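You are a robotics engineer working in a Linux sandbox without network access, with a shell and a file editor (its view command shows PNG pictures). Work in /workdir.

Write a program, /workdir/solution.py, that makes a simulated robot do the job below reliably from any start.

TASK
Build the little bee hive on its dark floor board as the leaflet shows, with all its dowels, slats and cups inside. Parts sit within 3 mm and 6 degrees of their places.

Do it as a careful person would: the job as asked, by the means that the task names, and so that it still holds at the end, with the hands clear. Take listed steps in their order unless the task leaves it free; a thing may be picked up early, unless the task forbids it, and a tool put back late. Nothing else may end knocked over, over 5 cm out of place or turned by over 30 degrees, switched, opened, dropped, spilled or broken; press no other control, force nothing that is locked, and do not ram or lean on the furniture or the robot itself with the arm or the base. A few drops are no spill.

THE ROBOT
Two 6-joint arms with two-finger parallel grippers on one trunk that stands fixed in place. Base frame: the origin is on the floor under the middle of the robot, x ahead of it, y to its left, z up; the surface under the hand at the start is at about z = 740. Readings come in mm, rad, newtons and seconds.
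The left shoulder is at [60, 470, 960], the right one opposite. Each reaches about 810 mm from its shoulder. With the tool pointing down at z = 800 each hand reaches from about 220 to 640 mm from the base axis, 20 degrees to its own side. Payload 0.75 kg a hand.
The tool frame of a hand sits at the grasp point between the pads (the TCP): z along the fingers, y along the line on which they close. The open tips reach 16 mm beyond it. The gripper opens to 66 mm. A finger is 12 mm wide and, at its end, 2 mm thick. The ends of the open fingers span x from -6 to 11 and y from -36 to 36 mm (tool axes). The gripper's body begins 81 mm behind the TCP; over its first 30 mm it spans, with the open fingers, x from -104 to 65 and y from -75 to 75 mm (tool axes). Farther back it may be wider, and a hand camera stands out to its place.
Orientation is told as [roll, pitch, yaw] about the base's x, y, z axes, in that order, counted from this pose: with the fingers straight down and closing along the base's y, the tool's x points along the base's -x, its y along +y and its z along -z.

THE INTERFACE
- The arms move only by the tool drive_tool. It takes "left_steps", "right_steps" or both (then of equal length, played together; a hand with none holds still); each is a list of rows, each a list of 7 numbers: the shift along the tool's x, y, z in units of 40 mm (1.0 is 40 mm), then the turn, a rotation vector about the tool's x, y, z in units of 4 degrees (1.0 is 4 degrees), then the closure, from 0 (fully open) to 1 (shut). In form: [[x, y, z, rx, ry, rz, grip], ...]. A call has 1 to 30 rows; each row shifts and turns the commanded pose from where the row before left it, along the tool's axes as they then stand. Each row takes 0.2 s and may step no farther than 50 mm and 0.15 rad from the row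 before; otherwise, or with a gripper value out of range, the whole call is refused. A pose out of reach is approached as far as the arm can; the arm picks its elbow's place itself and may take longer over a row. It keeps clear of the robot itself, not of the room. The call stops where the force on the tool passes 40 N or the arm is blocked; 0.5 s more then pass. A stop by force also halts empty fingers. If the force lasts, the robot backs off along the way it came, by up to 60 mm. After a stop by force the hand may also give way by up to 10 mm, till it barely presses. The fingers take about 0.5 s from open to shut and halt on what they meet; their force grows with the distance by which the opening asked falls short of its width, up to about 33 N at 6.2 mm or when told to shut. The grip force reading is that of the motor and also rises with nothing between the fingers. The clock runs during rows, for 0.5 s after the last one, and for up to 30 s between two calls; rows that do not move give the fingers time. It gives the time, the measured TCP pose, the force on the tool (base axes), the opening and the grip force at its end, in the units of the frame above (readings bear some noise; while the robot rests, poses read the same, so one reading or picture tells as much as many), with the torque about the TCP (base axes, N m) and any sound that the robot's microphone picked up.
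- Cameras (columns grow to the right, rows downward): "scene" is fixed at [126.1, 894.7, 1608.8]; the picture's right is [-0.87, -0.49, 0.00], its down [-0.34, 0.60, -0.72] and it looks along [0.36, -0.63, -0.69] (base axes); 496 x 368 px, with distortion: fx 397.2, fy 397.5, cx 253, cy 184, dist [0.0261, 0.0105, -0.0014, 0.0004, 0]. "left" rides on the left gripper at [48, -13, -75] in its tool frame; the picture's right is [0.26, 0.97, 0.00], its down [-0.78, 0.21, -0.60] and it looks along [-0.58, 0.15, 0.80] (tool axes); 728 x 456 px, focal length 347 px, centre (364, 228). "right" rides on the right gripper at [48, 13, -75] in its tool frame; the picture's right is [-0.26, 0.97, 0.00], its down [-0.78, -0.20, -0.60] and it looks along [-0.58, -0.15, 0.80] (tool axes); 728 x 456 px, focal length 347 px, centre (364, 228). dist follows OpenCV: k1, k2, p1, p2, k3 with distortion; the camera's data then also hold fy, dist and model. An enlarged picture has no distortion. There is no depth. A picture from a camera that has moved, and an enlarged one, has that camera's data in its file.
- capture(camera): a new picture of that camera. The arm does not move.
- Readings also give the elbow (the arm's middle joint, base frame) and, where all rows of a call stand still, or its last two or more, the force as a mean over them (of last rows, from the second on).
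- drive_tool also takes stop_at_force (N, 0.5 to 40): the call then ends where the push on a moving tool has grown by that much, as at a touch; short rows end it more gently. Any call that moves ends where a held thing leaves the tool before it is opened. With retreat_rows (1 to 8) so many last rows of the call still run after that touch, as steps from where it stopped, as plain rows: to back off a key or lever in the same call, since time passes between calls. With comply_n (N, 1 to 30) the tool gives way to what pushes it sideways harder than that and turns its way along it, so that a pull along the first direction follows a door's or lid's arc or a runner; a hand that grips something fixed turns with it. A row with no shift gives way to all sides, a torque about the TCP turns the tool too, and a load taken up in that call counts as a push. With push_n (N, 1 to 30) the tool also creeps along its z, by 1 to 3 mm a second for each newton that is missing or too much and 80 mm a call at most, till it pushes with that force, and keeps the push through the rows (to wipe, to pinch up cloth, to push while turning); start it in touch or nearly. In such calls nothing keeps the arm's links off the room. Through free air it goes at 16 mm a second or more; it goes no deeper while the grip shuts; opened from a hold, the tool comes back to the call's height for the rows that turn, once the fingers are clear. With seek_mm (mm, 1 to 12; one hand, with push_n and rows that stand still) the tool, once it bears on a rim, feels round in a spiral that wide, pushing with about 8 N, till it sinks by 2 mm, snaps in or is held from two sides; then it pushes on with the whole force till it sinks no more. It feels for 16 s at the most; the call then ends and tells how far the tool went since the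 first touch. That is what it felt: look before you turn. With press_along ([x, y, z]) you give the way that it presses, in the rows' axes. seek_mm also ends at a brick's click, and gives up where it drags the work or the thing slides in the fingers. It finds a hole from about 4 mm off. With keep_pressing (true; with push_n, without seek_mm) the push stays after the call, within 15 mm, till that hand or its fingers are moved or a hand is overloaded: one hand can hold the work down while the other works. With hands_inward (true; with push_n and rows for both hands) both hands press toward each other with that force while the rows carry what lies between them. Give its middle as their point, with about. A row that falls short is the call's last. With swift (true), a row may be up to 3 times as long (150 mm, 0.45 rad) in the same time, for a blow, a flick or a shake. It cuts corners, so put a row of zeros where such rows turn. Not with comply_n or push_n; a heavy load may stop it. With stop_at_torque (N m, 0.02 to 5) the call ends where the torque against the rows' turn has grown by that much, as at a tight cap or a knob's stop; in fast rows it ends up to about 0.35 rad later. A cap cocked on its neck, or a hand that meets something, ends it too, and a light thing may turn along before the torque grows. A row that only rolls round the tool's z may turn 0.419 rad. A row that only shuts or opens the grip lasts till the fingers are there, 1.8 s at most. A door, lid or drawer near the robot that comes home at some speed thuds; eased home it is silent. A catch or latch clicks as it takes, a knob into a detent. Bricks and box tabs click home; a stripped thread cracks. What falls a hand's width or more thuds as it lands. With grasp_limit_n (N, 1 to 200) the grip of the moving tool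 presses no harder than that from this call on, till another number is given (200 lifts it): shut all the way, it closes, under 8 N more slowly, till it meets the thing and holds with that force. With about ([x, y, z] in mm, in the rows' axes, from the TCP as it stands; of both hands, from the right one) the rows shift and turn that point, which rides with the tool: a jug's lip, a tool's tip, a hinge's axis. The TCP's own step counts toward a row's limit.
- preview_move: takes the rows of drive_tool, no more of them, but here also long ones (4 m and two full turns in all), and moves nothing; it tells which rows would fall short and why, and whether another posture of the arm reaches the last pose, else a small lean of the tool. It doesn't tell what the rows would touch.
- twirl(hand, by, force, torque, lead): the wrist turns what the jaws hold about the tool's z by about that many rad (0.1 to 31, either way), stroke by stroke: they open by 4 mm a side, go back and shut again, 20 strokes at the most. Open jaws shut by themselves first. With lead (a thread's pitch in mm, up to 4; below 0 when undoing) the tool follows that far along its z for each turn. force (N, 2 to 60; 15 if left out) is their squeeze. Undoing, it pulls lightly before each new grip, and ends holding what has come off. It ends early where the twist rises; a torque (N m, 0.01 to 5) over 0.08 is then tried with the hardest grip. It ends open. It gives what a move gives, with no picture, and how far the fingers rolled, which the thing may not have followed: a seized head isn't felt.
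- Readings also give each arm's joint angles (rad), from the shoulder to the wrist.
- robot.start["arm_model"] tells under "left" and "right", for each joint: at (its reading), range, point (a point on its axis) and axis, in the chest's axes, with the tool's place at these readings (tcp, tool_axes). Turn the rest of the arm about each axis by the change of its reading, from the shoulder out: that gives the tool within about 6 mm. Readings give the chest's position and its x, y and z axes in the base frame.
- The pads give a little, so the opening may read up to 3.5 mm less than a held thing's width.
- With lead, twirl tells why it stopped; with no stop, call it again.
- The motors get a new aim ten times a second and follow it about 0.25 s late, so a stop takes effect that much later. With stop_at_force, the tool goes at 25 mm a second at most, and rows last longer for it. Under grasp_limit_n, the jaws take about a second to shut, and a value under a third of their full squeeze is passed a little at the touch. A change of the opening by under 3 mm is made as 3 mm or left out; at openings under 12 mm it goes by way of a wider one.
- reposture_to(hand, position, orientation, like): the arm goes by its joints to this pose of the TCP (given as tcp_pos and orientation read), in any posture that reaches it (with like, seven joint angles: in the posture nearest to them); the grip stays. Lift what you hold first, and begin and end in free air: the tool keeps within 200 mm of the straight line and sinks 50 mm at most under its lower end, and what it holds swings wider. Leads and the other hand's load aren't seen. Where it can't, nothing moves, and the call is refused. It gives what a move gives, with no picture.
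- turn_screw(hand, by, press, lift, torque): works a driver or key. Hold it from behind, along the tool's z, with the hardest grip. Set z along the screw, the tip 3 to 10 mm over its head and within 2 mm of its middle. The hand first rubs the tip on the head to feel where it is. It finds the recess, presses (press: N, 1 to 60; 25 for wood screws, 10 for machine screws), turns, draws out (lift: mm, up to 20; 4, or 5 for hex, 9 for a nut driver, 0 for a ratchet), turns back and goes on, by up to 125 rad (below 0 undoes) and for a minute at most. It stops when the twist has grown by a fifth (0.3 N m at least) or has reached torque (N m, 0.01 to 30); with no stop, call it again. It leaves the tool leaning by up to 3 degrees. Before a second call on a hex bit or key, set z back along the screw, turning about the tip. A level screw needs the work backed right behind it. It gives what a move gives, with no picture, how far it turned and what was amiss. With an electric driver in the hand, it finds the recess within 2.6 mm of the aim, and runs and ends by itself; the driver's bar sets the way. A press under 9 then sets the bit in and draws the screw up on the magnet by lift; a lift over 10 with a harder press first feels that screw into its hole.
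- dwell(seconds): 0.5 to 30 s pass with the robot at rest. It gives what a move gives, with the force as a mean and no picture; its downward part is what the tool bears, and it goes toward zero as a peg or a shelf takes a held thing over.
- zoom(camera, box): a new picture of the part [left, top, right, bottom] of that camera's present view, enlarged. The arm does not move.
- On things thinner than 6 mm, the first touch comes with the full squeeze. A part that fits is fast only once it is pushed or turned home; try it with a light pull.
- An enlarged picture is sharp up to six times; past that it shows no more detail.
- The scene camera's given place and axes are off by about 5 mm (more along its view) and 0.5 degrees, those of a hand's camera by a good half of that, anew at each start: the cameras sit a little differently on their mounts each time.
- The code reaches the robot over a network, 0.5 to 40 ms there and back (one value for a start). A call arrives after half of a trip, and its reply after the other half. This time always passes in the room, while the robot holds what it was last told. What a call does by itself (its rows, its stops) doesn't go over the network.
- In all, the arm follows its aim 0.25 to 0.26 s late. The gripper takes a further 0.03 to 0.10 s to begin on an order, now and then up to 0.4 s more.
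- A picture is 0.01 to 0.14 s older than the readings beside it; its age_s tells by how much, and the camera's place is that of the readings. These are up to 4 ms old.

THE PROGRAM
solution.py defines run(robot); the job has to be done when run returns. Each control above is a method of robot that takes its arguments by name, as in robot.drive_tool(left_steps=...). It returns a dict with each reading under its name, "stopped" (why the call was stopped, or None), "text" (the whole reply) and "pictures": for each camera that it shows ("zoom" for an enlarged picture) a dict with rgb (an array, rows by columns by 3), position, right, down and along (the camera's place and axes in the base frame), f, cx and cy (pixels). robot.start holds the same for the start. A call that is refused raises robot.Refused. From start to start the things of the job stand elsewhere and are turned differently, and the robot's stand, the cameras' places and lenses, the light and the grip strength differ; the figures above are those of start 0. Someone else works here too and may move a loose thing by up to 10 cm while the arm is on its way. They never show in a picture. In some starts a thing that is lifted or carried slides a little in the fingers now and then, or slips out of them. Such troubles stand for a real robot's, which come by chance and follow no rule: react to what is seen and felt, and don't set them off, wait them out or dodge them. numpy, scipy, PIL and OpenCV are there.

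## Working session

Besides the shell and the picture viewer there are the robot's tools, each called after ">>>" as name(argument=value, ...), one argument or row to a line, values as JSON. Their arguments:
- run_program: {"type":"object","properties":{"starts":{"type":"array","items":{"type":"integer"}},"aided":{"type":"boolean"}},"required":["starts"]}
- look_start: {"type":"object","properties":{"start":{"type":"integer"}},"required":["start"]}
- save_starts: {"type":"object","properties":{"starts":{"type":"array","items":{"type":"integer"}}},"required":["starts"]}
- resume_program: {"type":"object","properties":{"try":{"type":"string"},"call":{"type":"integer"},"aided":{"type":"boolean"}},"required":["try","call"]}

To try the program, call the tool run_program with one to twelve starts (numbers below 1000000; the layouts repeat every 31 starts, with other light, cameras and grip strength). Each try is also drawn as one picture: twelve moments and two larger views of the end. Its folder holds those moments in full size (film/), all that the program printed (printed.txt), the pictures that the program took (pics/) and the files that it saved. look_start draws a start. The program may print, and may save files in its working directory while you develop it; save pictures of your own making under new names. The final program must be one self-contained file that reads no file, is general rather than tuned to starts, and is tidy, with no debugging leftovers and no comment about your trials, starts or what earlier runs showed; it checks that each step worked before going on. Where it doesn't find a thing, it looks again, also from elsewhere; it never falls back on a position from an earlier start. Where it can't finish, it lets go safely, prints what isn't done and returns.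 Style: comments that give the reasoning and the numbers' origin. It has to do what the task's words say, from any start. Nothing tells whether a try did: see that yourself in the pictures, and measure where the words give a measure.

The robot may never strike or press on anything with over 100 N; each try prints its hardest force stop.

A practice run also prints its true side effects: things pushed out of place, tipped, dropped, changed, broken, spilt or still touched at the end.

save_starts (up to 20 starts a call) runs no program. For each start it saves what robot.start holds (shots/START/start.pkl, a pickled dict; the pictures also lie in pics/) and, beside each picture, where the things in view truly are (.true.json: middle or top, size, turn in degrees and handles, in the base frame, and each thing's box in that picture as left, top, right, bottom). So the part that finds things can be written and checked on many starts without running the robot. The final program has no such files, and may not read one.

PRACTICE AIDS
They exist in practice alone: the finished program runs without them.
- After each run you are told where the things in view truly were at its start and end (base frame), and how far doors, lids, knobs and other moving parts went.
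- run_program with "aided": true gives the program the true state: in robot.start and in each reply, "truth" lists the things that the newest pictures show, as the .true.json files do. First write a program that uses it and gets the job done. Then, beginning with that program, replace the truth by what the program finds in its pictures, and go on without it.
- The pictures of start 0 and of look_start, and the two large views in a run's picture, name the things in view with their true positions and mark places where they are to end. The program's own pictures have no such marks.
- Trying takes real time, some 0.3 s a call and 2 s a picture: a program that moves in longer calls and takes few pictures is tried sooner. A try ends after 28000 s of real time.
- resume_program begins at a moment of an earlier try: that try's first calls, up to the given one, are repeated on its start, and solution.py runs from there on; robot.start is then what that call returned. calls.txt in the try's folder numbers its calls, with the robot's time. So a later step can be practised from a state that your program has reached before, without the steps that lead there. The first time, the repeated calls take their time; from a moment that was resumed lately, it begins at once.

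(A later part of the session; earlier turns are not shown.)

```bash
cd /workdir && cat src/g_bench.py src/h_plan.py
```

```text
# ---------------------------------------------------------------------------------------------
# The bench: both arms, and the things found on the table
# ---------------------------------------------------------------------------------------------

# What there is to find, big things first: they set the arms right and hide less than they show.
THINGS = dict(nest=1, brood=1, lid=1, honey=1, floor=1, tray=1, leaflet=1, slat=3, rest=1, plate=1, cup=2,
              bung=1, dowel=6)
# Turns and shifts after which a part looks much the same, and that its marks have to tell apart.
QUARTERS, SLIDES = turn(2, rad([0, 90, 180, 270])), np.array([0, -10, 10, -20, 20])
LOOK_ALIKE = dict(nest=QUARTERS, brood=QUARTERS, honey=QUARTERS, floor=QUARTERS, lid=QUARTERS[:2],
                  tray=QUARTERS[::2], plate=QUARTERS[::2], slat=shift(x=SLIDES), rest=shift(y=SLIDES))
REST_H = 12.0


class Bench:
    def __init__(self, robot):
        self.robot, self.belief, self.parts, self.area = robot, Belief(), [], None
        self.arms = {hand: Arm(robot, self.belief, hand) for hand in SIDE}
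        self.rng = np.random.default_rng(1)

    def all(self, kind):
        return [part for part in self.parts if part.kind == kind]

    def relief(self, without=(), hands=()):
        return Relief(pieces_of(part for part in self.parts if part not in without)
                      + [apply(arm.tool.T, piece) for arm in hands for piece in BODY + fingers(arm.gap)])

    def lay(self, part, T):
        """Takes a part to rest at T, to within about 2 mm at its ends; less in height if it stands on
        the table."""
        yaw, up = 160 / np.ptp(part.shape.points, axis=0).max(), 0.8 if T[2, 3] > TABLE + 2 else 0.15
        self.belief.put(part, None, T, spread(0, 0))
        self.belief.loosen(part, spread([2, 2, 1.5 * up], [yaw * up, yaw * up, yaw]), part.centre)

    def expected(self, part, view, extra=0):
        """How many points of the part's edges the view should show; a mark counts so much extra."""
        back = inv(view.T)
        edges = Edges(view, part, {p: back @ p.T for p in [part, *self.parts]}, 6)
        return len(edges.uv) + extra * edges.marks.sum()

    def evidence(self, part, views):
        """Fits the part in the four views that show most of it.  Gives the share of its edges that was
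        found, and the number of points found less those missed: of its marks, and of all."""
        counts = np.array([self.expected(part, view, 10 * (part.kind == "slat")) for view in views])
        found, expected, marks = 0.0, 0, 0.0
        for k in np.argsort(-counts)[:4]:
            if counts[k] >= max(10, 0.15 * counts.max()):
                fit = Fit(views[k], [part], self.parts, 6000)
                (share, n), (mark_share, mark_n) = fit.quality(), fit.quality(marks=True)
                found, expected, marks = found + share * n, expected + n, marks + (2 * mark_share - 1) * mark_n
                if share > (0.7 if part.shape.big else 0.55):
                    fit.accept()
        return found / max(expected, 15), marks, 2 * found - expected

    def confirm(self, kind, poses, views, sigma, former, fallen):
        """Takes up a part near the one of these poses that the edges bear out best, if they do.  In doubt
        it stands, and is turned as it was before."""
        before, best = self.belief.save(), None
        for T in poses:
            self.belief.restore(before)
            part = Part(self.belief, kind, None, T, spread(0, 0))
            self.belief.loosen(part, sigma, part.centre)
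            share, merit, balance = self.evidence(part, views)
            if fallen and len(part.shape.stances) > 1:
                merit += balance - 8 * part.toppled
            elif former is not None:
                merit += 20 * part.T[:3, 0] @ former[:3, 0]
            note("confirm", kind, T[:3, 3].round(), part.T[:3, 3].round(), "lean %.0f yaw %.0f" % tuple(np.degrees([lean_of(part.T), yaw_of(part.T)])), round(share, 2), round(merit))
            if share > (0.6 if fallen or former is not None else 0.5) and (best is None or merit > best[0]):
                best = merit, part, self.belief.save()
        self.belief.restore(best[2] if best else before)
        if best:
            self.parts.append(best[1])
            return best[1]

    def hunt(self, kind, views, wanted, level=None, former=None, fallen=False):
        """Looks in these views for so many more parts of a kind; gives those that it found.  One that
        has fallen may have toppled, lie on other things, or lean on those up to 30 mm high."""
        relief, shape, found = self.relief(), SHAPES[kind], []

        def allowed(T):
            reach = np.minimum(*(norm(T[:, :2, 3] - shoulder(hand)[:2, 3], axis=1) for hand in SIDE))
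            free = np.abs(relief.headroom(T, shape.cloud, 0) + 14) < 18 if fallen else (
                relief.height(T[:, :3, 3], 5) < T[:, 2, 3] + 2)
            return (reach < 900) & (T[:, 0, 3] > 150) & free

        level = level or TABLE + REST_H * (kind == "slat" and not fallen)
        stances = shift(z=level) @ np.array(shape.stances if fallen else [np.eye(4)])
        palettes = [Palette(view, self.parts, self.rng) for view in views]
        aligned, least = views[0].arm.aligned, 0.25
        if kind == "rest":      # it has the table's colour, but lies under the three slats
            slats = np.array([slat.T for slat in self.all("slat")])
            guesses = [(1, upright(*slats[:, :2, 3].mean(0), TABLE, yaw_of(slats[0])))] if len(slats) == 3 else []
        elif aligned:
            guesses = candidates(shape, stances, palettes, allowed, 2 * wanted + 2, self.rng)
            least += 0.04 * len(views)
        else:                   # as yet the views don't agree with one another: each makes its own guess
            guesses = [guess for p in palettes for guess in candidates(shape, stances, [p], allowed, 1, self.rng)]
            guesses = sorted(guesses, key=lambda guess: -guess[0])[:4]
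        off = 2 + np.ptp(shape.cloud[:, :2], axis=0).mean() / 20 + 15 * (not aligned)
        for score, T in guesses:
            if len(found) < wanted and (kind == "rest" or score > least and allowed(T[None])[0]):
                note("score", round(score, 1))
                poses = T @ LOOK_ALIKE.get(kind, QUARTERS[:1])
                sigma = spread([off, off, 0.1], [0.1, 0.1, 2 if kind == "rest" else 6])
                uneven = fallen and relief.height(apply(T, shape.cloud), int(off)).max() > TABLE
                if len(stances) > 1:        # colours tell where a small part is, but not how it lies
                    spots = upright(*apply(T, shape.middle)[:2], 0, rad(np.arange(0, 360, 30)))
                    poses = [spot @ stance for stance in stances
                             for spot in (spots[:1] if shape.barrels and abs(stance[2, 2]) > 0.9 else spots)]
                    sigma = spread([5, 5, 3], 10) if uneven else spread([5, 5, 0.2], [0.3, 0.3, 10])
                elif uneven:
                    poses, sigma = relief.settle(T, shape) @ inv(T) @ poses, spread([off, off, 3], [2.5, 2.5, 6])
                if part := self.confirm(kind, poses, views, sigma, former, fallen):
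                    found.append(part)
                    relief = self.relief()
        return found

    def align(self, views):
        """Sets the arms right by the big parts, clearest views first.  True fits find 80 to 95 % of
        the edges; one that takes the inside of a wall for its outside finds about half."""
        big = [part for part in self.parts if part.shape.big]
        counts = np.array([[self.expected(part, view) for part in big] + [0] for view in views])
        for k in np.argsort(-counts.max(1)):
            parts = [part for part, count in zip(big, counts[k]) if count > 70]
            while parts:
                fit = Fit(views[k], parts, self.parts, 6000)
                good = [part for part in parts if fit.quality(part)[0] > 0.72]
                if good == parts:
                    fit.accept()
                    break
                parts = good

    def missing(self):
        return {kind: count - len(self.all(kind)) for kind, count in THINGS.items() if count > len(self.all(kind))}

    def take_stock(self, views):
        """Finds what is missing.  First each arm is set right by a big part on its own side."""
        known = list(self.parts)
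        for hand, arm in self.arms.items():
            own = [view for view in views if view.arm is arm]
            for kind in ("nest", "brood", "honey", "lid")[::-SIDE[hand]]:
                if own and not arm.aligned and not self.all(kind):
                    self.hunt(kind, own, 1)
                    self.align(own)
        for kind, count in self.missing().items():
            self.hunt(kind, views, count)
            if self.area is not None and kind in self.missing():        # the work has begun
                self.hunt(kind, views, self.missing()[kind], fallen=True)
            if kind == "floor":
                self.align(views)
        for arm in self.arms.values():
            arm.suppose(arm.q)
        for part in self.parts:
            if part not in known:
                self.belief.loosen(part, spread([0.7, 0.7, 0], [0, 0, 0.3]), part.centre)

    def find_area(self, views):
        """The table is known to be there between the things on it and up to its front edge, which is
        the nearest line along which all views show a strong change of colour."""
        corners = np.vstack(pieces_of(self.parts))[:, :2]
        front, ys = corners[:, 0].min(), np.percentile(corners[:, 1], (2, 98))
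        lines = grid(front - 200, front + 10, -250, 450, TABLE, TABLE, 5).reshape(141, -1, 3)
        change, seen = 0, 1
        for view in views:
            uv, depth = view.project(apply(inv(view.T), lines))
            shown, colours = view.free(uv) & (depth > 50), view.colours(uv)
            step, level = contrast(colours[:, :-4], colours[:, 4:])
            shown = shown[:, :-4] & shown[:, 4:]
            change, seen = change + (np.minimum(step / level, 0.4) * shown).sum(0), seen + shown.sum(0)
        edge = min(lines[0, 1:-3, 0][change / seen > 0.7 * max(change / seen)].max(), front)
        note("edge", edge, front)
        self.area = ConvexHull(np.vstack([corners, [(edge, y) for y in ys]])).equations

# ---------------------------------------------------------------------------------------------
# Planning: which hand takes a part how, where it sets it down on the way, and the arm's route
# ---------------------------------------------------------------------------------------------

def filled(corners, pitch):
    """Points about pitch apart throughout the convex hull of the corners, the corners among them."""
    s = np.linspace(0, 1, 25)[:, None, None, None]
    points = np.vstack([corners, (s * corners + (1 - s) * corners[:, None]).reshape(-1, 3)])
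    return np.vstack([corners, points[np.unique(np.round(points / pitch), axis=0, return_index=True)[1]]])


def shell(corners, pitch):
    """Points on the faces of a block."""
    points = grid(*np.c_[corners.min(0), corners.max(0)].ravel(), pitch)
    return points[((points == corners.min(0)) | (points == corners.max(0))).any(1)]


FINGER_CLOUD = np.vstack([filled(FINGER[0], 6), filled(FINGER[1], 16)])
BODY_CLOUD = np.vstack([shell(corners, 20) for corners in BODY])


def finger_cloud(gap):
    return np.vstack([(FINGER_CLOUD + [0, gap / 2, 0]) * [1, k, 1] for k in (-1, 1)])


def hand_cloud(arm):
    """Points all over the hand and under what it holds, in the tool frame."""
    held = [apply(arm.held.local, arm.held.shape.cloud)] if arm.held else []
    return np.vstack([finger_cloud(arm.gap), BODY_CLOUD, *held])


TILTS = rad([-20, -10, 0, 10, 20, 28, 35, 41, 46, 50, 54])


class Handling:
    """How a kind of part is taken.

    The fingers close level, across a width, at one of the places (x, y and the heading of the
    tool's tilt), and their lowest corner stays at one of the heights lows; the pads bear on the part
    inset mm from their tips.  The part looks the same in so many turns about its upright axis.
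    """

    def __init__(self, kind, width, places, lows, inset, turns, kg=0.0):
        self.width, self.opening, self.kg = width, width + 14, kg
        self.turns, self.fingers = turn(2, np.arange(turns) * 2 * np.pi / turns), finger_cloud(self.opening)
        x, y, heading, cost, tilt, low = np.array([(*place, tilt, low) for place in places for tilt in TILTS
                                                   for low in lows]).T
        R = pointing(heading, tilt)
        G = pose(R, np.c_[x, y, 0 * x] - R @ [TIP_X, 0, TIP_Z - inset])
        G[:, 2, 3] += low - apply(G, FINGER[0])[..., 2].min(1)
        alone = Relief([piece + [500, 0, TABLE] for piece in SHAPES[kind].pieces])
        fits = alone.headroom(shift(500, 0, TABLE) @ G, BODY_CLOUD, 4) > 4
        # Tilted a little, the camera gets the best look under the fingers; a deep grasp holds best.
        self.grasps, self.costs = G[fits], (cost + ((tilt - 0.25) / 0.6) ** 2 + (low - min(lows)) / 2)[fits]


class Righting:
    """How a toppled part is taken: across its y, at the height z on its axis, from any side round about
    and as deeply as the table allows.  The tool can tilt by 40 degrees one way and by 50 the other
    before it meets the table, so a leg can turn the part by a quarter."""

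    turns, kg = np.eye(4)[None], 0.0

    def __init__(self, width, z, insets, alike):
        self.width, self.opening, self.fingers, self.alike = width, width + 14, finger_cloud(width + 14), alike
        heading, tilt, inset = np.array(list(itertools.product((0, np.pi), rad(range(0, 360, 10)), insets))).T
        self.grasps = pose(pointing(heading, tilt), z * UP) @ shift(-TIP_X, 0, inset - TIP_Z)
        self.costs = (max(insets) - inset) / 2


def walls(at, quarters, costs=(0, 0, 0, 0), nearer=(0, 22)):
    """Places on walls this far from the middle, counted from the one at the back.  A place nearer
    to the hand than the wall's middle gains reach, but the weight then twists the pads."""
    return [(at * np.cos(a) - d * np.cos(heading), at * np.sin(a) - d * np.sin(heading), heading, costs[k] + d / 6)
            for k in quarters for a in [k * np.pi / 2] for heading in (a - np.pi / 2, a + np.pi / 2) for d in nearer]


MIDDLE, AROUND = [(0, 0, 0, 0)], 24
HANDLING = {kind: Handling(kind, *how) for kind, how in dict(
    nest=(20, walls(70, range(4), (1, 0, 1, 0)), [NEST_H - 24], 14, 1, 0.3),    # notched walls hold less well
    brood=(20, walls(70, range(4)), [BROOD_H - 24], 14, 1, 0.25),
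    honey=(20, walls(70, range(4)), [HONEY_H - 24], 14, 1, 0.3),
    lid=(17, walls(50, (0,)), [LID_TOP + 2.5], 8, 2, 0.26),
    plate=(5, walls(0, (0,), nearer=(0,)), [41], 4, 1),
    slat=(12, [(x, 0, 0, abs(x) / 40) for x in (0, -20, -35)], [2.5], 4, 2),
    dowel=(10, MIDDLE, [18], 5, AROUND),
    cup=(28, MIDDLE, [12, 15, 18], 6, AROUND),      # tilted fingers have little room in the honey box
    bung=(24, MIDDLE, [17], 5, AROUND)).items()}
SPINS = HANDLING["dowel"].turns
RIGHTING = dict(dowel=Righting(10, 15, (4, 1.5), np.vstack([SPINS, SPINS @ shift(z=30) @ turn(0, np.pi)])),
                cup=Righting(28, 14, (7,), SPINS), bung=Righting(24, 21, (6,), SPINS),
                plate=Righting(40, 25, (5, 1.5, -1.5), SPINS[:1]))
RELAY_COST = 4.0
LEVER = 80.0            # a box's turn counts by how far it moves the dowels, which are about this far out


def awkwardness(arm, hand, T, relief, lift, daring=False):
    """For tool poses, how near they come to the arm's limits and to things; inf if too near.
    With daring, a pose that leaves next to no room only costs as much as three relays."""
    near = (norm(T[:, :3, 3] - HAND * T[:, :3, 2] - arm.base.T[:3, 3], axis=1) < 610) & (T[:, 2, 2] < -0.3)
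    room = np.full(len(T), -1.0)
    room[near] = np.minimum(*(slack(arm.joints_for(shift(z=z) @ T[near])) for z in (0, lift)))
    cost = np.where(room > 0.02, 3 * np.maximum(1 - room / 0.35, 0) ** 2, np.inf)
    cost += 30 * T[:, 2, 1] ** 2        # the fingers should close level
    tight = 3 * RELAY_COST if daring else np.inf
    limits = [(hand, 2, 0.5, tight), (BODY_CLOUD, 10, 5, tight), (hand, 7, 0.5, 1.5), (BODY_CLOUD, 20, 18, 1.5)]
    for cloud, margin, least, penalty in [(hand, 0, -1, np.inf), (BODY_CLOUD, 4, 1, np.inf)] * daring + limits:
        left = np.flatnonzero(np.isfinite(cost))
        cost[left[relief.headroom(T[left], cloud, margin) < least]] += penalty
    return cost


class Stances:
    """What each hold (a hand and a grasp) costs with the part at each of some poses, at the best
    of the turns that look the same."""

    def __init__(self, arms, how, poses, relief, lift=30, holds=True, daring=False):
        self.poses = poses[:, None] @ how.turns
        costs = np.full((*self.poses.shape[:2], len(arms), len(how.grasps)), np.inf)
        for k, tried in enumerate(np.broadcast_to(holds, costs[0, 0].size).reshape(len(arms), -1)):
            T = self.poses[:, :, None] @ how.grasps[tried]
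            cost = awkwardness(arms[k], how.fingers, T.reshape(-1, 4, 4), relief, lift, daring)
            costs[:, :, k, tried] = cost.reshape(T.shape[:3]) + how.costs[tried]
        costs = costs.reshape(*self.poses.shape[:2], -1)
        self.turn, self.cost = costs.argmin(1), costs.min(1)

    def pose(self, place, hold):
        return self.poses[place, self.turn[place, hold]]


class Leg:
    """One pick and place: the hand, the tool's pose on the part, and the part's pose at the end."""

    def __init__(self, arm, how, grasp, end, final, cost):
        self.arm, self.how, self.grasp, self.end, self.final, self.cost = arm, how, grasp, end, final, cost


def free_spots(bench, part, relief):
    """Poses at which the part would stand free on the table, and a cost for those with little room."""
    how, corners = HANDLING[part.kind], np.vstack(part.shape.pieces)
    size = np.ptp(corners[:, :2], axis=0).min()
    spots = grid(200, 750, -650, 750, TABLE, TABLE, 12 if size > 100 else 24)
    spots = spots[(spots[:, :2] @ bench.area[:, :2].T + bench.area[:, 2]).max(1) < -35]
    spots = spots[relief.height(spots, int(size / 2) + 8) == TABLE]
    yaws = yaw_of(bench.all("floor")[0].T) + np.arange(AROUND // len(how.turns)) * 2 * np.pi / AROUND
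    T = (pose(p=spots)[:, None] @ turn(2, yaws)).reshape(-1, 4, 4)
    foot = grid(*np.c_[corners.min(0), corners.max(0)][:2].ravel(), 0, 0, 12)
    T = T[relief.headroom(T, foot, 10) >= 0]
    # Where few turns fit, a pose is rare and comes first; among the rest, chance thins them out.
    _, spot, fits = np.unique(T[:, :2, 3], axis=0, return_inverse=True, return_counts=True)
    T = T[np.argsort(fits[spot.ravel()] * bench.rng.random(len(T)))]
    return T, np.where(relief.headroom(T, foot, 22) >= 0, 0, 1.5)


def plan_leg(bench, part, goal, lift, relays=2, chance=0):
    """The first leg of the cheapest way to bring the part to the goal.  Chance adds up to so
    much to the cost of each hold, so that one that has failed isn't tried over and over."""
    arms, how, relief = list(bench.arms.values()), HANDLING[part.kind], bench.relief([part])
    start = Stances(arms, how, part.T[None], relief, daring=True)
    start.cost += chance * bench.rng.random(start.cost.shape)
    end = Stances(arms, how, goal[None], relief, lift, daring=True)
    to_go, via = end.cost[0], np.full(end.cost.shape[1], -1)
    for count in range(1, relays + 1):
        if (start.cost[0] + to_go).min() <= count * RELAY_COST + 3 * count - 2 + start.cost.min() + end.cost.min():
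            break
        holds = np.isfinite(start.cost[0]) | np.isfinite(end.cost[0]) | (count > 1)
        spots, tight = (x[:300000 // len(how.turns) // holds.sum()] for x in free_spots(bench, part, relief))
        if len(spots):
            spots, to_go, via = Stances(arms, how, spots, relief, holds=holds), end.cost[0], 0 * via - 1
            for _ in range(count):
                onward = spots.cost + (RELAY_COST + tight + (spots.cost + to_go).min(1))[:, None]
                via = np.where(onward.min(0) < to_go, onward.argmin(0), via)
                to_go = np.minimum(onward.min(0), to_go)
    hold = np.argmin(start.cost[0] + to_go)
    cost = start.cost[0, hold] + to_go[hold]
    if not np.isfinite(cost):
        raise Trouble("no hand can bring the %s to its place" % part.kind)
    # The grasp is told on the part as it is known, so the end is turned back by as much.
    spin = inv(part.T) @ start.pose(0, hold)
    there = end.pose(0, hold) if via[hold] < 0 else spots.pose(via[hold], hold)
    arm, grasp = divmod(hold, len(how.grasps))
    return Leg(arms[arm], how, spin @ how.grasps[grasp], there @ inv(spin), via[hold] < 0, cost)


def plan_righting(bench, part, chance):
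    """The first leg of the cheapest way to stand a toppled part up, if there is a way, and the one of the
    part's look-alike poses that it starts from.  On the way it may be laid down twice, in any stance."""
    arms, how, relief, rng = list(bench.arms.values()), RIGHTING[part.kind], bench.relief([part]), bench.rng
    start, spots = Stances(arms, how, part.T @ how.alike, relief, daring=True), free_spots(bench, part, relief)[0]
    if np.isfinite(start.cost).any() and len(spots):
        spots = rng.choice(spots, 1500) @ turn(2, rng.uniform(0, 7, 1500)) @ rng.choice(part.shape.stances, 1500)
        extra = np.where(relief.headroom(spots, part.shape.cloud, 15) > -1, 0, np.inf)
        extra += norm(spots[:, :3, 3] - part.T[:3, 3], axis=1) / 200
        costs = Stances(arms, how, spots, relief).cost + extra[:, None]
        to_go = np.where(lean_of(spots) < 0.1, 0, np.inf)[:, None]
        for _ in range(2):
            to_go = np.minimum(to_go, RELAY_COST + (costs + (costs + to_go).min(0)).min(1, keepdims=True))
        total = start.cost.min(0) + chance * rng.random(costs.shape[1]) + costs + to_go
        spot, hold = np.unravel_index(total.argmin(), total.shape)
        if np.isfinite(total.min()):
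            arm, grasp = divmod(hold, len(how.grasps))
            leg = Leg(arms[arm], how, how.grasps[grasp], spots[spot], False, total.min())
            return leg, start.pose(start.cost[:, hold].argmin(), hold)


def misfits(boxes, floor):
    """How each box stands against the floor board: x, y, and its turn in mm at LEVER from its middle."""
    T = inv(floor.T) @ np.array([box.T for box in boxes])
    return np.c_[T[:, :2, 3], LEVER * yaw_of(T)]


def lacking(boxes, floor, ways):
    """How far the first box should go along each way.  Those on it ride along and may go too far,
    which matters most toward the back: no hand reaches round to push from there."""
    lack = -misfits(boxes, floor) @ ways.T / (ways * ways).sum(-1)
    return lack[0] - (lack[0] - lack.min(0)) * np.where(ways[..., 0] > 0.5, 0.5, 0.15)


def plan_nudge(bench, boxes, floor):
    """The best push of the shut fingertips on a side of the first box, if one is worth while.  Gives
    the arm and, in the box's frame, the tool's pose at the touch and the way that the box will go."""
    side, along, swing, tilt = np.array(list(itertools.product(
        rad([0, 90, 180, 270]), range(-60, 61, 20), rad(range(-60, 61, 12)), rad(range(20, 75, 10))))).T
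    # Pushed off its middle, a box turns too: its friction acts about 90 mm out.
    box, ways = boxes[0], np.c_[np.cos(side), np.sin(side), -along * LEVER / 90 ** 2]
    gain = lacking(boxes, floor, ways) * norm(ways, axis=1)
    R, corners = pointing(swing, tilt), np.vstack(fingers(0))
    ahead = R[:, 0] @ corners.T
    leads = ahead.max(1) > ahead[:, corners[:, 2] < TIP_Z].max(1) + 6       # only the very tips may touch
    tip = (R @ corners[ahead.argmax(1), :, None])[..., 0]
    face = turn(2, side) @ shift(-80, along, box.shape.blocks[0, :, 2].mean())
    good = np.flatnonzero(leads & (gain > 1.1))
    near = box.T @ (face @ shift(x=-5) @ pose(R, -tip))[good]
    options = [(cost + abs(swing[k]) - 3 * gain[k], k, arm) for arm in bench.arms.values()
               for k, cost in zip(good, awkwardness(arm, finger_cloud(0), near, bench.relief(), 30)) if cost < np.inf]
    if options:
        _, k, arm = min(options, key=lambda option: option[0])
        note("NUDGE", box.kind, arm.hand, np.degrees([side[k], swing[k], tilt[k]]), along[k], "gain %.1f" % gain[k])
        return arm, face[k] @ pose(R[k], -tip[k]), ways[k]


def route(arm, goal, relief):
    """Joint angles to pass on the way to the goal's: straight, or by way of poses farther up and in."""
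    cloud = hand_cloud(arm)

    def retreats(q):
        T = arm.tool_at(q)
        out = (T[:3, 3] - arm.base.T[:3, 3]) * [1, 1, 0]
        moves = [up * UP - back * out / norm(out) for up in (30, 70, 120, 180, 250) for back in (0, 50, 120, 200)
                 if norm(out) - back > 230]
        found = arm.joints_for(pose(p=np.reshape(moves, (-1, 3))) @ T)
        return [q, *found[(slack(found) > 0) & (np.abs(found - q).max(1) < 1.3)]]

    def length(a, b):
        return norm((b - a) * [450, 450, 300, 150, 150, 100])

    def risk(a, b):
        """Grows with the way that is spent within 25 mm of something, or so low that a box that has
        been moved could be met, or with the part leaning; it is inf if the way touches something."""
        T = arm.tool_at(np.linspace(a, b, int(length(a, b) / 12) + 2))
        if relief.headroom(T[1:-1], cloud, 5).min(initial=9) < 1:
            return np.inf
        lean = lean_of(T @ arm.held.local) - lean_of(T[[0, -1]] @ arm.held.local).max() if arm.held else 0
        low = TABLE + NEST_H + 10 - apply(T, cloud)[..., 2].min(1)
        return length(a, b) * np.mean(np.clip(25 - relief.headroom(T, cloud, 25), 0, 40) / 2 + np.clip(low, 0, 10) / 4
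                                      + 8 * np.maximum(lean - 0.15, 0))

    firsts = [(length(arm.q, q) + risk(arm.q, q), q) for q in retreats(arm.q)]
    lasts = [(length(q, goal) + risk(q, goal), q) for q in retreats(goal)]
    best, way = np.inf, None
    for least, a, b in sorted(((c + d + length(a, b), a, b) for c, a in firsts for d, b in lasts), key=lambda w: w[0]):
        if least < best and (cost := least + risk(a, b)) < best:
            best, way = cost, [a, b, goal]
    if way is None:
        raise Trouble("there is no free way for the %s arm" % arm.hand)
    return way


def vantages(bench, arm, parts, at, distance, hands=()):
    """Tool poses from which the open hand's camera looks at a point, with their costs: how many mm
    of doubt a picture would leave of the parts' places, and a little for the arm's way."""
    out = at - arm.base.T[:3, 3]
    heading, tilt, side, row = np.array(list(itertools.product(
        np.arctan2(out[1], out[0]) + rad([-45, 0, 45]), rad(range(-25, 55, 15)), rad([-30, 0, 30]), (-0.45, -0.15)))).T
    R = rot(2, heading) @ rot(1, -tilt) @ rot(0, side) @ DOWN
    ahead = np.c_[0 * row, row, 1 + 0 * row] * (distance / np.hypot(1, row))[:, None]       # in the upper half
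    T = pose(R, at - (R @ apply(arm.camera.local, ahead)[..., None])[..., 0])
    q, cloud = arm.joints_for(T), np.vstack([finger_cloud(FULL_GAP), BODY_CLOUD])
    good = (slack(q) > 0.08) & (bench.relief(hands=hands).headroom(T, cloud, 20) > 20)
    near = {p: p.T for p in bench.parts if p in parts or norm(p.T[:3, 3] - at) < 250}

    def doubt(part, T):
        back, size = inv(T @ arm.camera.local), np.ptp(part.shape.points, axis=0).max() / 2
        e = Edges(arm.open_view, part, {p: back @ near[p] for p in near}, 8)
        J = e.slope(back @ near[part]) / e.noise[:, None]
        return np.sqrt(inv(J.T @ J / 4 + np.diag(spread(3, 3) ** -2)).diagonal() @ [1, 1, 4, size ** 2, size ** 2, 0])

    return [(sum(doubt(part, T) for part in parts) + 0.1 * norm(q - arm.q), T) for T, q in zip(T[good], q[good])]
```

```bash
cd /workdir && cat src/i_skills.py
```

```text
# ---------------------------------------------------------------------------------------------
# Skills: look, travel, pick up and set down
# ---------------------------------------------------------------------------------------------

PARKED = (-50, 240, 1080, 0)


class Worker(Bench):
    working = None          # the arm whose turn it is

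    def other(self, arm):
        return next(other for other in self.arms.values() if other is not arm)

    def travel(self, arm, T):
        goal = arm.joints_for(T)
        if slack(goal) < -0.01:
            raise Trouble("the %s arm can't reach there" % arm.hand)
        path = [arm.q]
        for q in route(arm, goal, self.relief([arm.held], [self.other(arm)])):
            if np.abs(q - path[-1]).max() > 1e-6:
                path += list(arm.rows_between(path[-1], q, 30 if arm.held else 42))
        arm.fly(path[1:] or path)
        note("travel", arm.hand, len(path), deg6(between(T, arm.tool.T)))

    def park(self, arm):
        if norm(arm.tool.T[:3, 3] - arm.polar(*PARKED)[:3, 3]) > 80:
            self.travel(arm, arm.polar(*PARKED))

    def take_turn(self, arm):
        """Only one arm works at a time; the other waits beside the table."""
        self.working = arm
        self.park(self.other(arm))

    def free_hand(self, arm):
        """Opens the empty hand fully, where there is room for that."""
        self.rise(arm, 6)
        arm.set_grip(FULL_GAP)

    def look_round(self, again=True):
        """Looks over the whole table with both hands for what is missing; again, from other places."""
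        views, aside, z = [], again * self.rng.uniform(5, 20), 1070 - again * self.rng.uniform(20, 50)
        for arm in self.arms.values():
            self.take_turn(arm)
            self.free_hand(arm)
            for k, inward in enumerate((58, 32, 5, -22)):
                for radius, tilt in ((240, -22), (370, -8), (505, 5))[::(-1) ** k]:
                    T = arm.polar(inward - aside, radius + 30 * (k == 0), z, tilt + 8 * (k == 0))
                    if slack(arm.joints_for(T)) > 0 and self.relief().headroom(T[None], hand_cloud(arm), 20) > 20:
                        self.travel(arm, T)
                        views.append(arm.picture())
        self.take_stock(views)
        return views

    def survey(self):
        for arm in self.arms.values():
            self.travel(arm, arm.polar(-22, 240, 1070, -22))
            arm.find_mount()
        views = self.look_round(again=False)
        for _ in range(2):
            if self.missing():
                views += self.look_round()
        if not self.all("floor"):
            raise Trouble("the floor board can't be found")
        self.find_area(views)

    def in_view(self, view):
        back, shown = inv(view.T), []
        for part in self.parts:
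            uv, depth = view.project(apply(back @ part.T, part.shape.points[::7]))
            if (((uv > 0) & (uv < view.size)).all(1) & (depth > 20) & (depth < 450)).any():
                shown.append(part)
        return shown

    def match(self, view, skip=()):
        """Corrects the belief by a view.  Gives, for each part that should show, the share of its
        edges that were found and their number.  Parts that don't fit have no say."""
        shown = self.in_view(view)
        parts, seen = [p for p in shown if p.kind != "leaflet" and p not in skip], {}
        while parts:
            fit = Fit(view, parts, shown)
            seen.update({part: fit.quality(part) for part in parts})
            good = [part for part in parts if seen[part][0] > 0.5 and seen[part][1] > 5]
            if all(seen[part][1] <= 5 for part in parts if part not in good):
                fit.accept()
                break
            parts = good
        picture_note(view, fit if parts else None, seen)
        return seen

    def look(self, arm, skip=()):
        """Takes a picture and matches it.  A part that plainly isn't there is noted as lost."""
        def share_of(parts, seen):
            shares, counts = np.array([(0.6, 10), *(seen[part] for part in parts if part in seen)]).T
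            return shares @ counts / counts.sum()

        view, floor = arm.picture(), self.all("floor")[0]
        hive, standing = [p for p in self.parts if p.built], [p for p in self.parts if p is not arm.held]
        state_note(self, view)
        before = self.belief.save()
        seen = self.match(view, skip)
        # Where little fits, the arm may be farther off than usual, or the hive have been pushed along.
        if doubted := next((parts for parts in (hive, standing) if share_of(parts, seen) < 0.55), None):
            after = self.belief.save()
            self.belief.restore(before)
            self.belief.loosen(arm.tool, spread(2.5, 0.8))
            self.belief.loosen(floor, spread([6, 6, 0], [0, 0, 2.5]) * (doubted is hive))
            again = self.match(view, skip)
            note("  RETRY", doubted is hive, "%.2f %.2f" % (share_of(doubted, seen), share_of(doubted, again)))
            if share_of(doubted, again) > 0.62:
                seen = again
            else:
                self.belief.restore(after)
        for part, (share, count) in seen.items():
            if part is not arm.held and not part.built and count > 25:
                part.lost = share < (0.55 if part.lost else 0.35)
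        floor.lost = share_of(hive, seen) < (0.65 if floor.lost else 0.4)
        return view, seen

    def refit(self, view, part, sigma, about=None):
        """Allows that the part has moved by about sigma, and keeps that only if its edges bear it out."""
        before = self.belief.save()
        self.belief.loosen(part, sigma, about)
        fit = Fit(view, [part], self.in_view(view), 6000)
        share, count = fit.quality()
        note("  refit", part.kind, "%.0f/%d" % (100 * share, count))
        if share > 0.55 and count > 10:
            fit.accept()
            return share
        self.belief.restore(before)
        return 0

    def look_in_hand(self, arm, give):
        """Looks at the held part, which may have given by so many mm, and at what lies round it.
        Where hardly any of it shows, it is taken to be as it was."""
        part, pads = arm.held, arm.tool.T @ shift(z=8)
        self.belief.loosen(part, give * spread([1, 0.1, 1], [0.3, 2, 0.3]), pads)
        before = part.local  # dev
        view, seen = self.look(arm)
        share, count = seen.get(part, (0, 0))
        if share < 0.6 and not self.refit(view, part, spread([4, 0.3, 4], [1, 8, 1]), pads) and count > 30:
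            raise Trouble("the %s isn't in the hand as it was taken" % part.kind)
        note("   slid", deg6(untwist(shift(z=-8) @ part.local @ inv(before) @ shift(z=8))))

    def rise(self, arm, clear=12):
        """Goes straight up till what the hand holds is clear of all that is near, or it could open."""
        cloud = np.vstack([hand_cloud(arm), *(finger_cloud(gap) for gap in (45, FULL_GAP) if not arm.held)])
        up = clear - self.relief([arm.held]).headroom(arm.tool.T[None], cloud, 5)[0]
        if up > 0:
            arm.go(shift(z=up) @ arm.tool.T, 10)

    def go_to_see(self, parts, at, distance, seen_from=()):
        """Takes a hand to where it sees the parts round a point best, and not from where they have
        been seen.  The hand at work is liked better than the one that is parked."""
        eyes = np.reshape([view.T[:3, 3] for view in seen_from] + [[0, 0, 0]], (-1, 3))
        for arms in ([self.working], self.arms.values()):
            options = [(cost + 5 * np.exp(-(norm(eyes - T[:3, 3], axis=1).min() / 150) ** 2), arm, T)
                       for arm in arms for cost, T in vantages(self, arm, parts, at, distance)]
            if options:
                _, arm, T = min(options, key=lambda option: option[0])
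                self.take_turn(arm)
                self.free_hand(arm)
                self.travel(arm, T)
                return arm
        raise Trouble("no hand can look at the %s" % parts[0].kind)

    def locate(self, part, sign, views):
        """Hunts in these views for the part, which is known by sign, as if its place had been forgotten.
        A loose one is sought on the table and on the tops of what stands near.  Tells if it was found."""
        known, before, former = self.parts, self.belief.save(), sign.T
        self.parts = [p for p in known if p is not part and not (p.built and part.built)]
        near = [p for p in self.parts if p.shape.blocks.size and norm((p.T - former)[:2, 3]) < 200]
        levels = {TABLE} | {2 * round(apply(p.T, p.shape.pieces[0])[:, 2].max() / 2) for p in near}
        for z in [former[2, 3]] if part.built else sorted(levels):
            if found := [p.T for p in self.hunt(sign.kind, views, 1, z, former, not part.built)]:
                break
        self.belief.restore(before)
        self.parts = known
        if found:
            self.lay(part, found[0] @ inv(former) @ part.T)
            part.lost = False
            note("FOUND", part.kind, deg6(between(former, found[0])), found[0][:3, 3], "lean %.1f" % np.degrees(lean_of(part.T)))
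        return bool(found)

    def search(self, part, anew=False):
        """Finds a lost part, or finds any part anew.  The hive is known by its topmost big part."""
        group = [p for p in self.parts if p.built] if part.built else [part]
        sign = max(group, key=lambda p: (p.shape.big, p.T[2, 3]))
        former, views = sign.T, []
        for offset in [(0, 0, 0), (0, 0, 0), *ring(130, 0, 5)]:
            try:
                arm = self.go_to_see([sign], apply(former, sign.shape.middle) + offset, 330, views)
            except Trouble:
                continue
            views.append(self.look(arm)[0])
            if not (part.lost or anew) or len(views) > 1 and (self.locate(part, sign, views) or not part.lost):
                return
        if part.built:
            raise Trouble("the hive can't be found")
        self.parts.remove(part)
        self.look_round()

    def take_hold(self, part, leg):
        """Closes the fingers on the part; gives the twist by which they missed the planned grasp."""
        arm, how = leg.arm, leg.how

        def tool(z=0):
            """So high over the grasp; if the part leans, along the faces that the fingers will bear on."""
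            T = part.T @ leg.grasp
            return pose(p=z * (UP - T[2, 1] * T[:3, 1])) @ T

        self.take_turn(arm)
        arm.ask_gap(how.opening)
        clear = np.vstack(pieces_of([part]))[:, 2].max() + 6 - apply(tool(), FINGER[0])[:, 2].min()
        hovers = np.array([tool(clear + up) @ shift(z=-back)        # the best view first
                           for up, back in ((15, 30), (30, 15), (30, 0), (15, 0), (0, 0))])
        self.travel(arm, hovers[np.argmax(np.minimum(slack(arm.joints_for(hovers)), 0.02))])
        view, seen = self.look(arm)
        part.lost = seen.get(part, (0,))[0] < 0.55 and not self.refit(
            view, part, spread([4, 4, 0.3], [0.3, 0.3, 4]), part.centre)
        if any(p.lost for p in self.parts):
            raise Trouble("something isn't where it was")
        arm.go(tool(clear + 12), 20)
        amiss = np.zeros(3)         # a miss tends to repeat, so a new try is aimed off against it
        for attempt in range(4):
            for _ in range(3):
                arm.approach(tool(clear))
                off = between(tool(clear), arm.tool.T)
                note(" near", deg6(off))
                if norm(off[:2]) < 2.5:
                    break
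            arm.fly(arm.line(tool(clear), pose(p=-amiss) @ tool(), 7), onward=True)
            if attempt == 0:
                self.look(arm)
            off = between(tool(), arm.tool.T)
            note(" down", deg6(off), arm.force)
            if part.lost:
                raise Trouble("the %s isn't between the fingers" % part.kind)
            if norm(off[:2]) < 2.5 and abs(off[2]) < 2.2:
                break
            amiss = np.clip(amiss + 0.7 * off[:3], -3, 3) * (off[2] < 6)        # unless it stood on something
            arm.go(tool(clear))
        else:
            raise Trouble("the fingers don't get down round the %s" % part.kind)
        off = untwist(inv(arm.tool.T) @ tool())
        arm.set_grip(0)
        note(" gap", arm.gap, deg6(between(tool(), arm.tool.T)))
        if abs(arm.gap - how.width + 1) > 3:
            part.lost = True
            raise Trouble("the fingers missed the %s" % part.kind)
        return off

    def pick(self, part, leg):
        arm, off = leg.arm, self.take_hold(part, leg)
        self.belief.put(part, arm.tool, twist(off * [1, 0, 1, 0, 1, 0]) @ inv(leg.grasp), spread(0, 0))
        self.belief.loosen(part, spread([0.5, 0.3, 0.7], [0.6, 0.5, 0.6]), arm.tool.T @ shift(z=8))
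        arm.held, arm.how = part, leg.how
        arm.go(shift(z=30) @ arm.tool.T, 10)
        self.look_in_hand(arm, 0.8)

    def release(self, arm, opening):
        """Eases the arm where it stands, so that it doesn't spring when the fingers open.  It does so
        slowly and keeps 1.5 N on, or the part could be jerked out of its place."""
        arm.held, arm.way = None, 0 * arm.way
        arm.follow([arm.q], -1.5 * UP, stride=4)
        arm.set_grip(opening)
        self.rise(arm)

    def let_go(self, arm, parent):
        self.belief.attach(arm.held, parent)
        self.release(arm, arm.how.opening)

    def shake(self):
        """Pushing may have moved the hive on the table, and each box on its dowels."""
        for part in self.parts:
            if part.built and part.shape.big:
                self.belief.loosen(part, spread([1, 1, 0], [0, 0, 0.4]) * (1 if part.kind == "floor" else 0.6))

    def set_down(self, arm, end):
        """Puts the held part on the table."""
        part = arm.held

        def tool(z):
            return shift(z=z) @ end @ inv(part.local)

        self.travel(arm, tool(25))
        self.look_in_hand(arm, 0.4)
        arm.approach(tool(4))
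        arm.follow(arm.line(tool(4), tool(0), 2), -3 * UP, onward=True)
        note(" set", deg6(between(end, part.T)), arm.force)
        self.let_go(arm, None)
        self.lay(part, moved(end, between(end, part.T) * [1, 1, 0, 0, 0, 1]))
```

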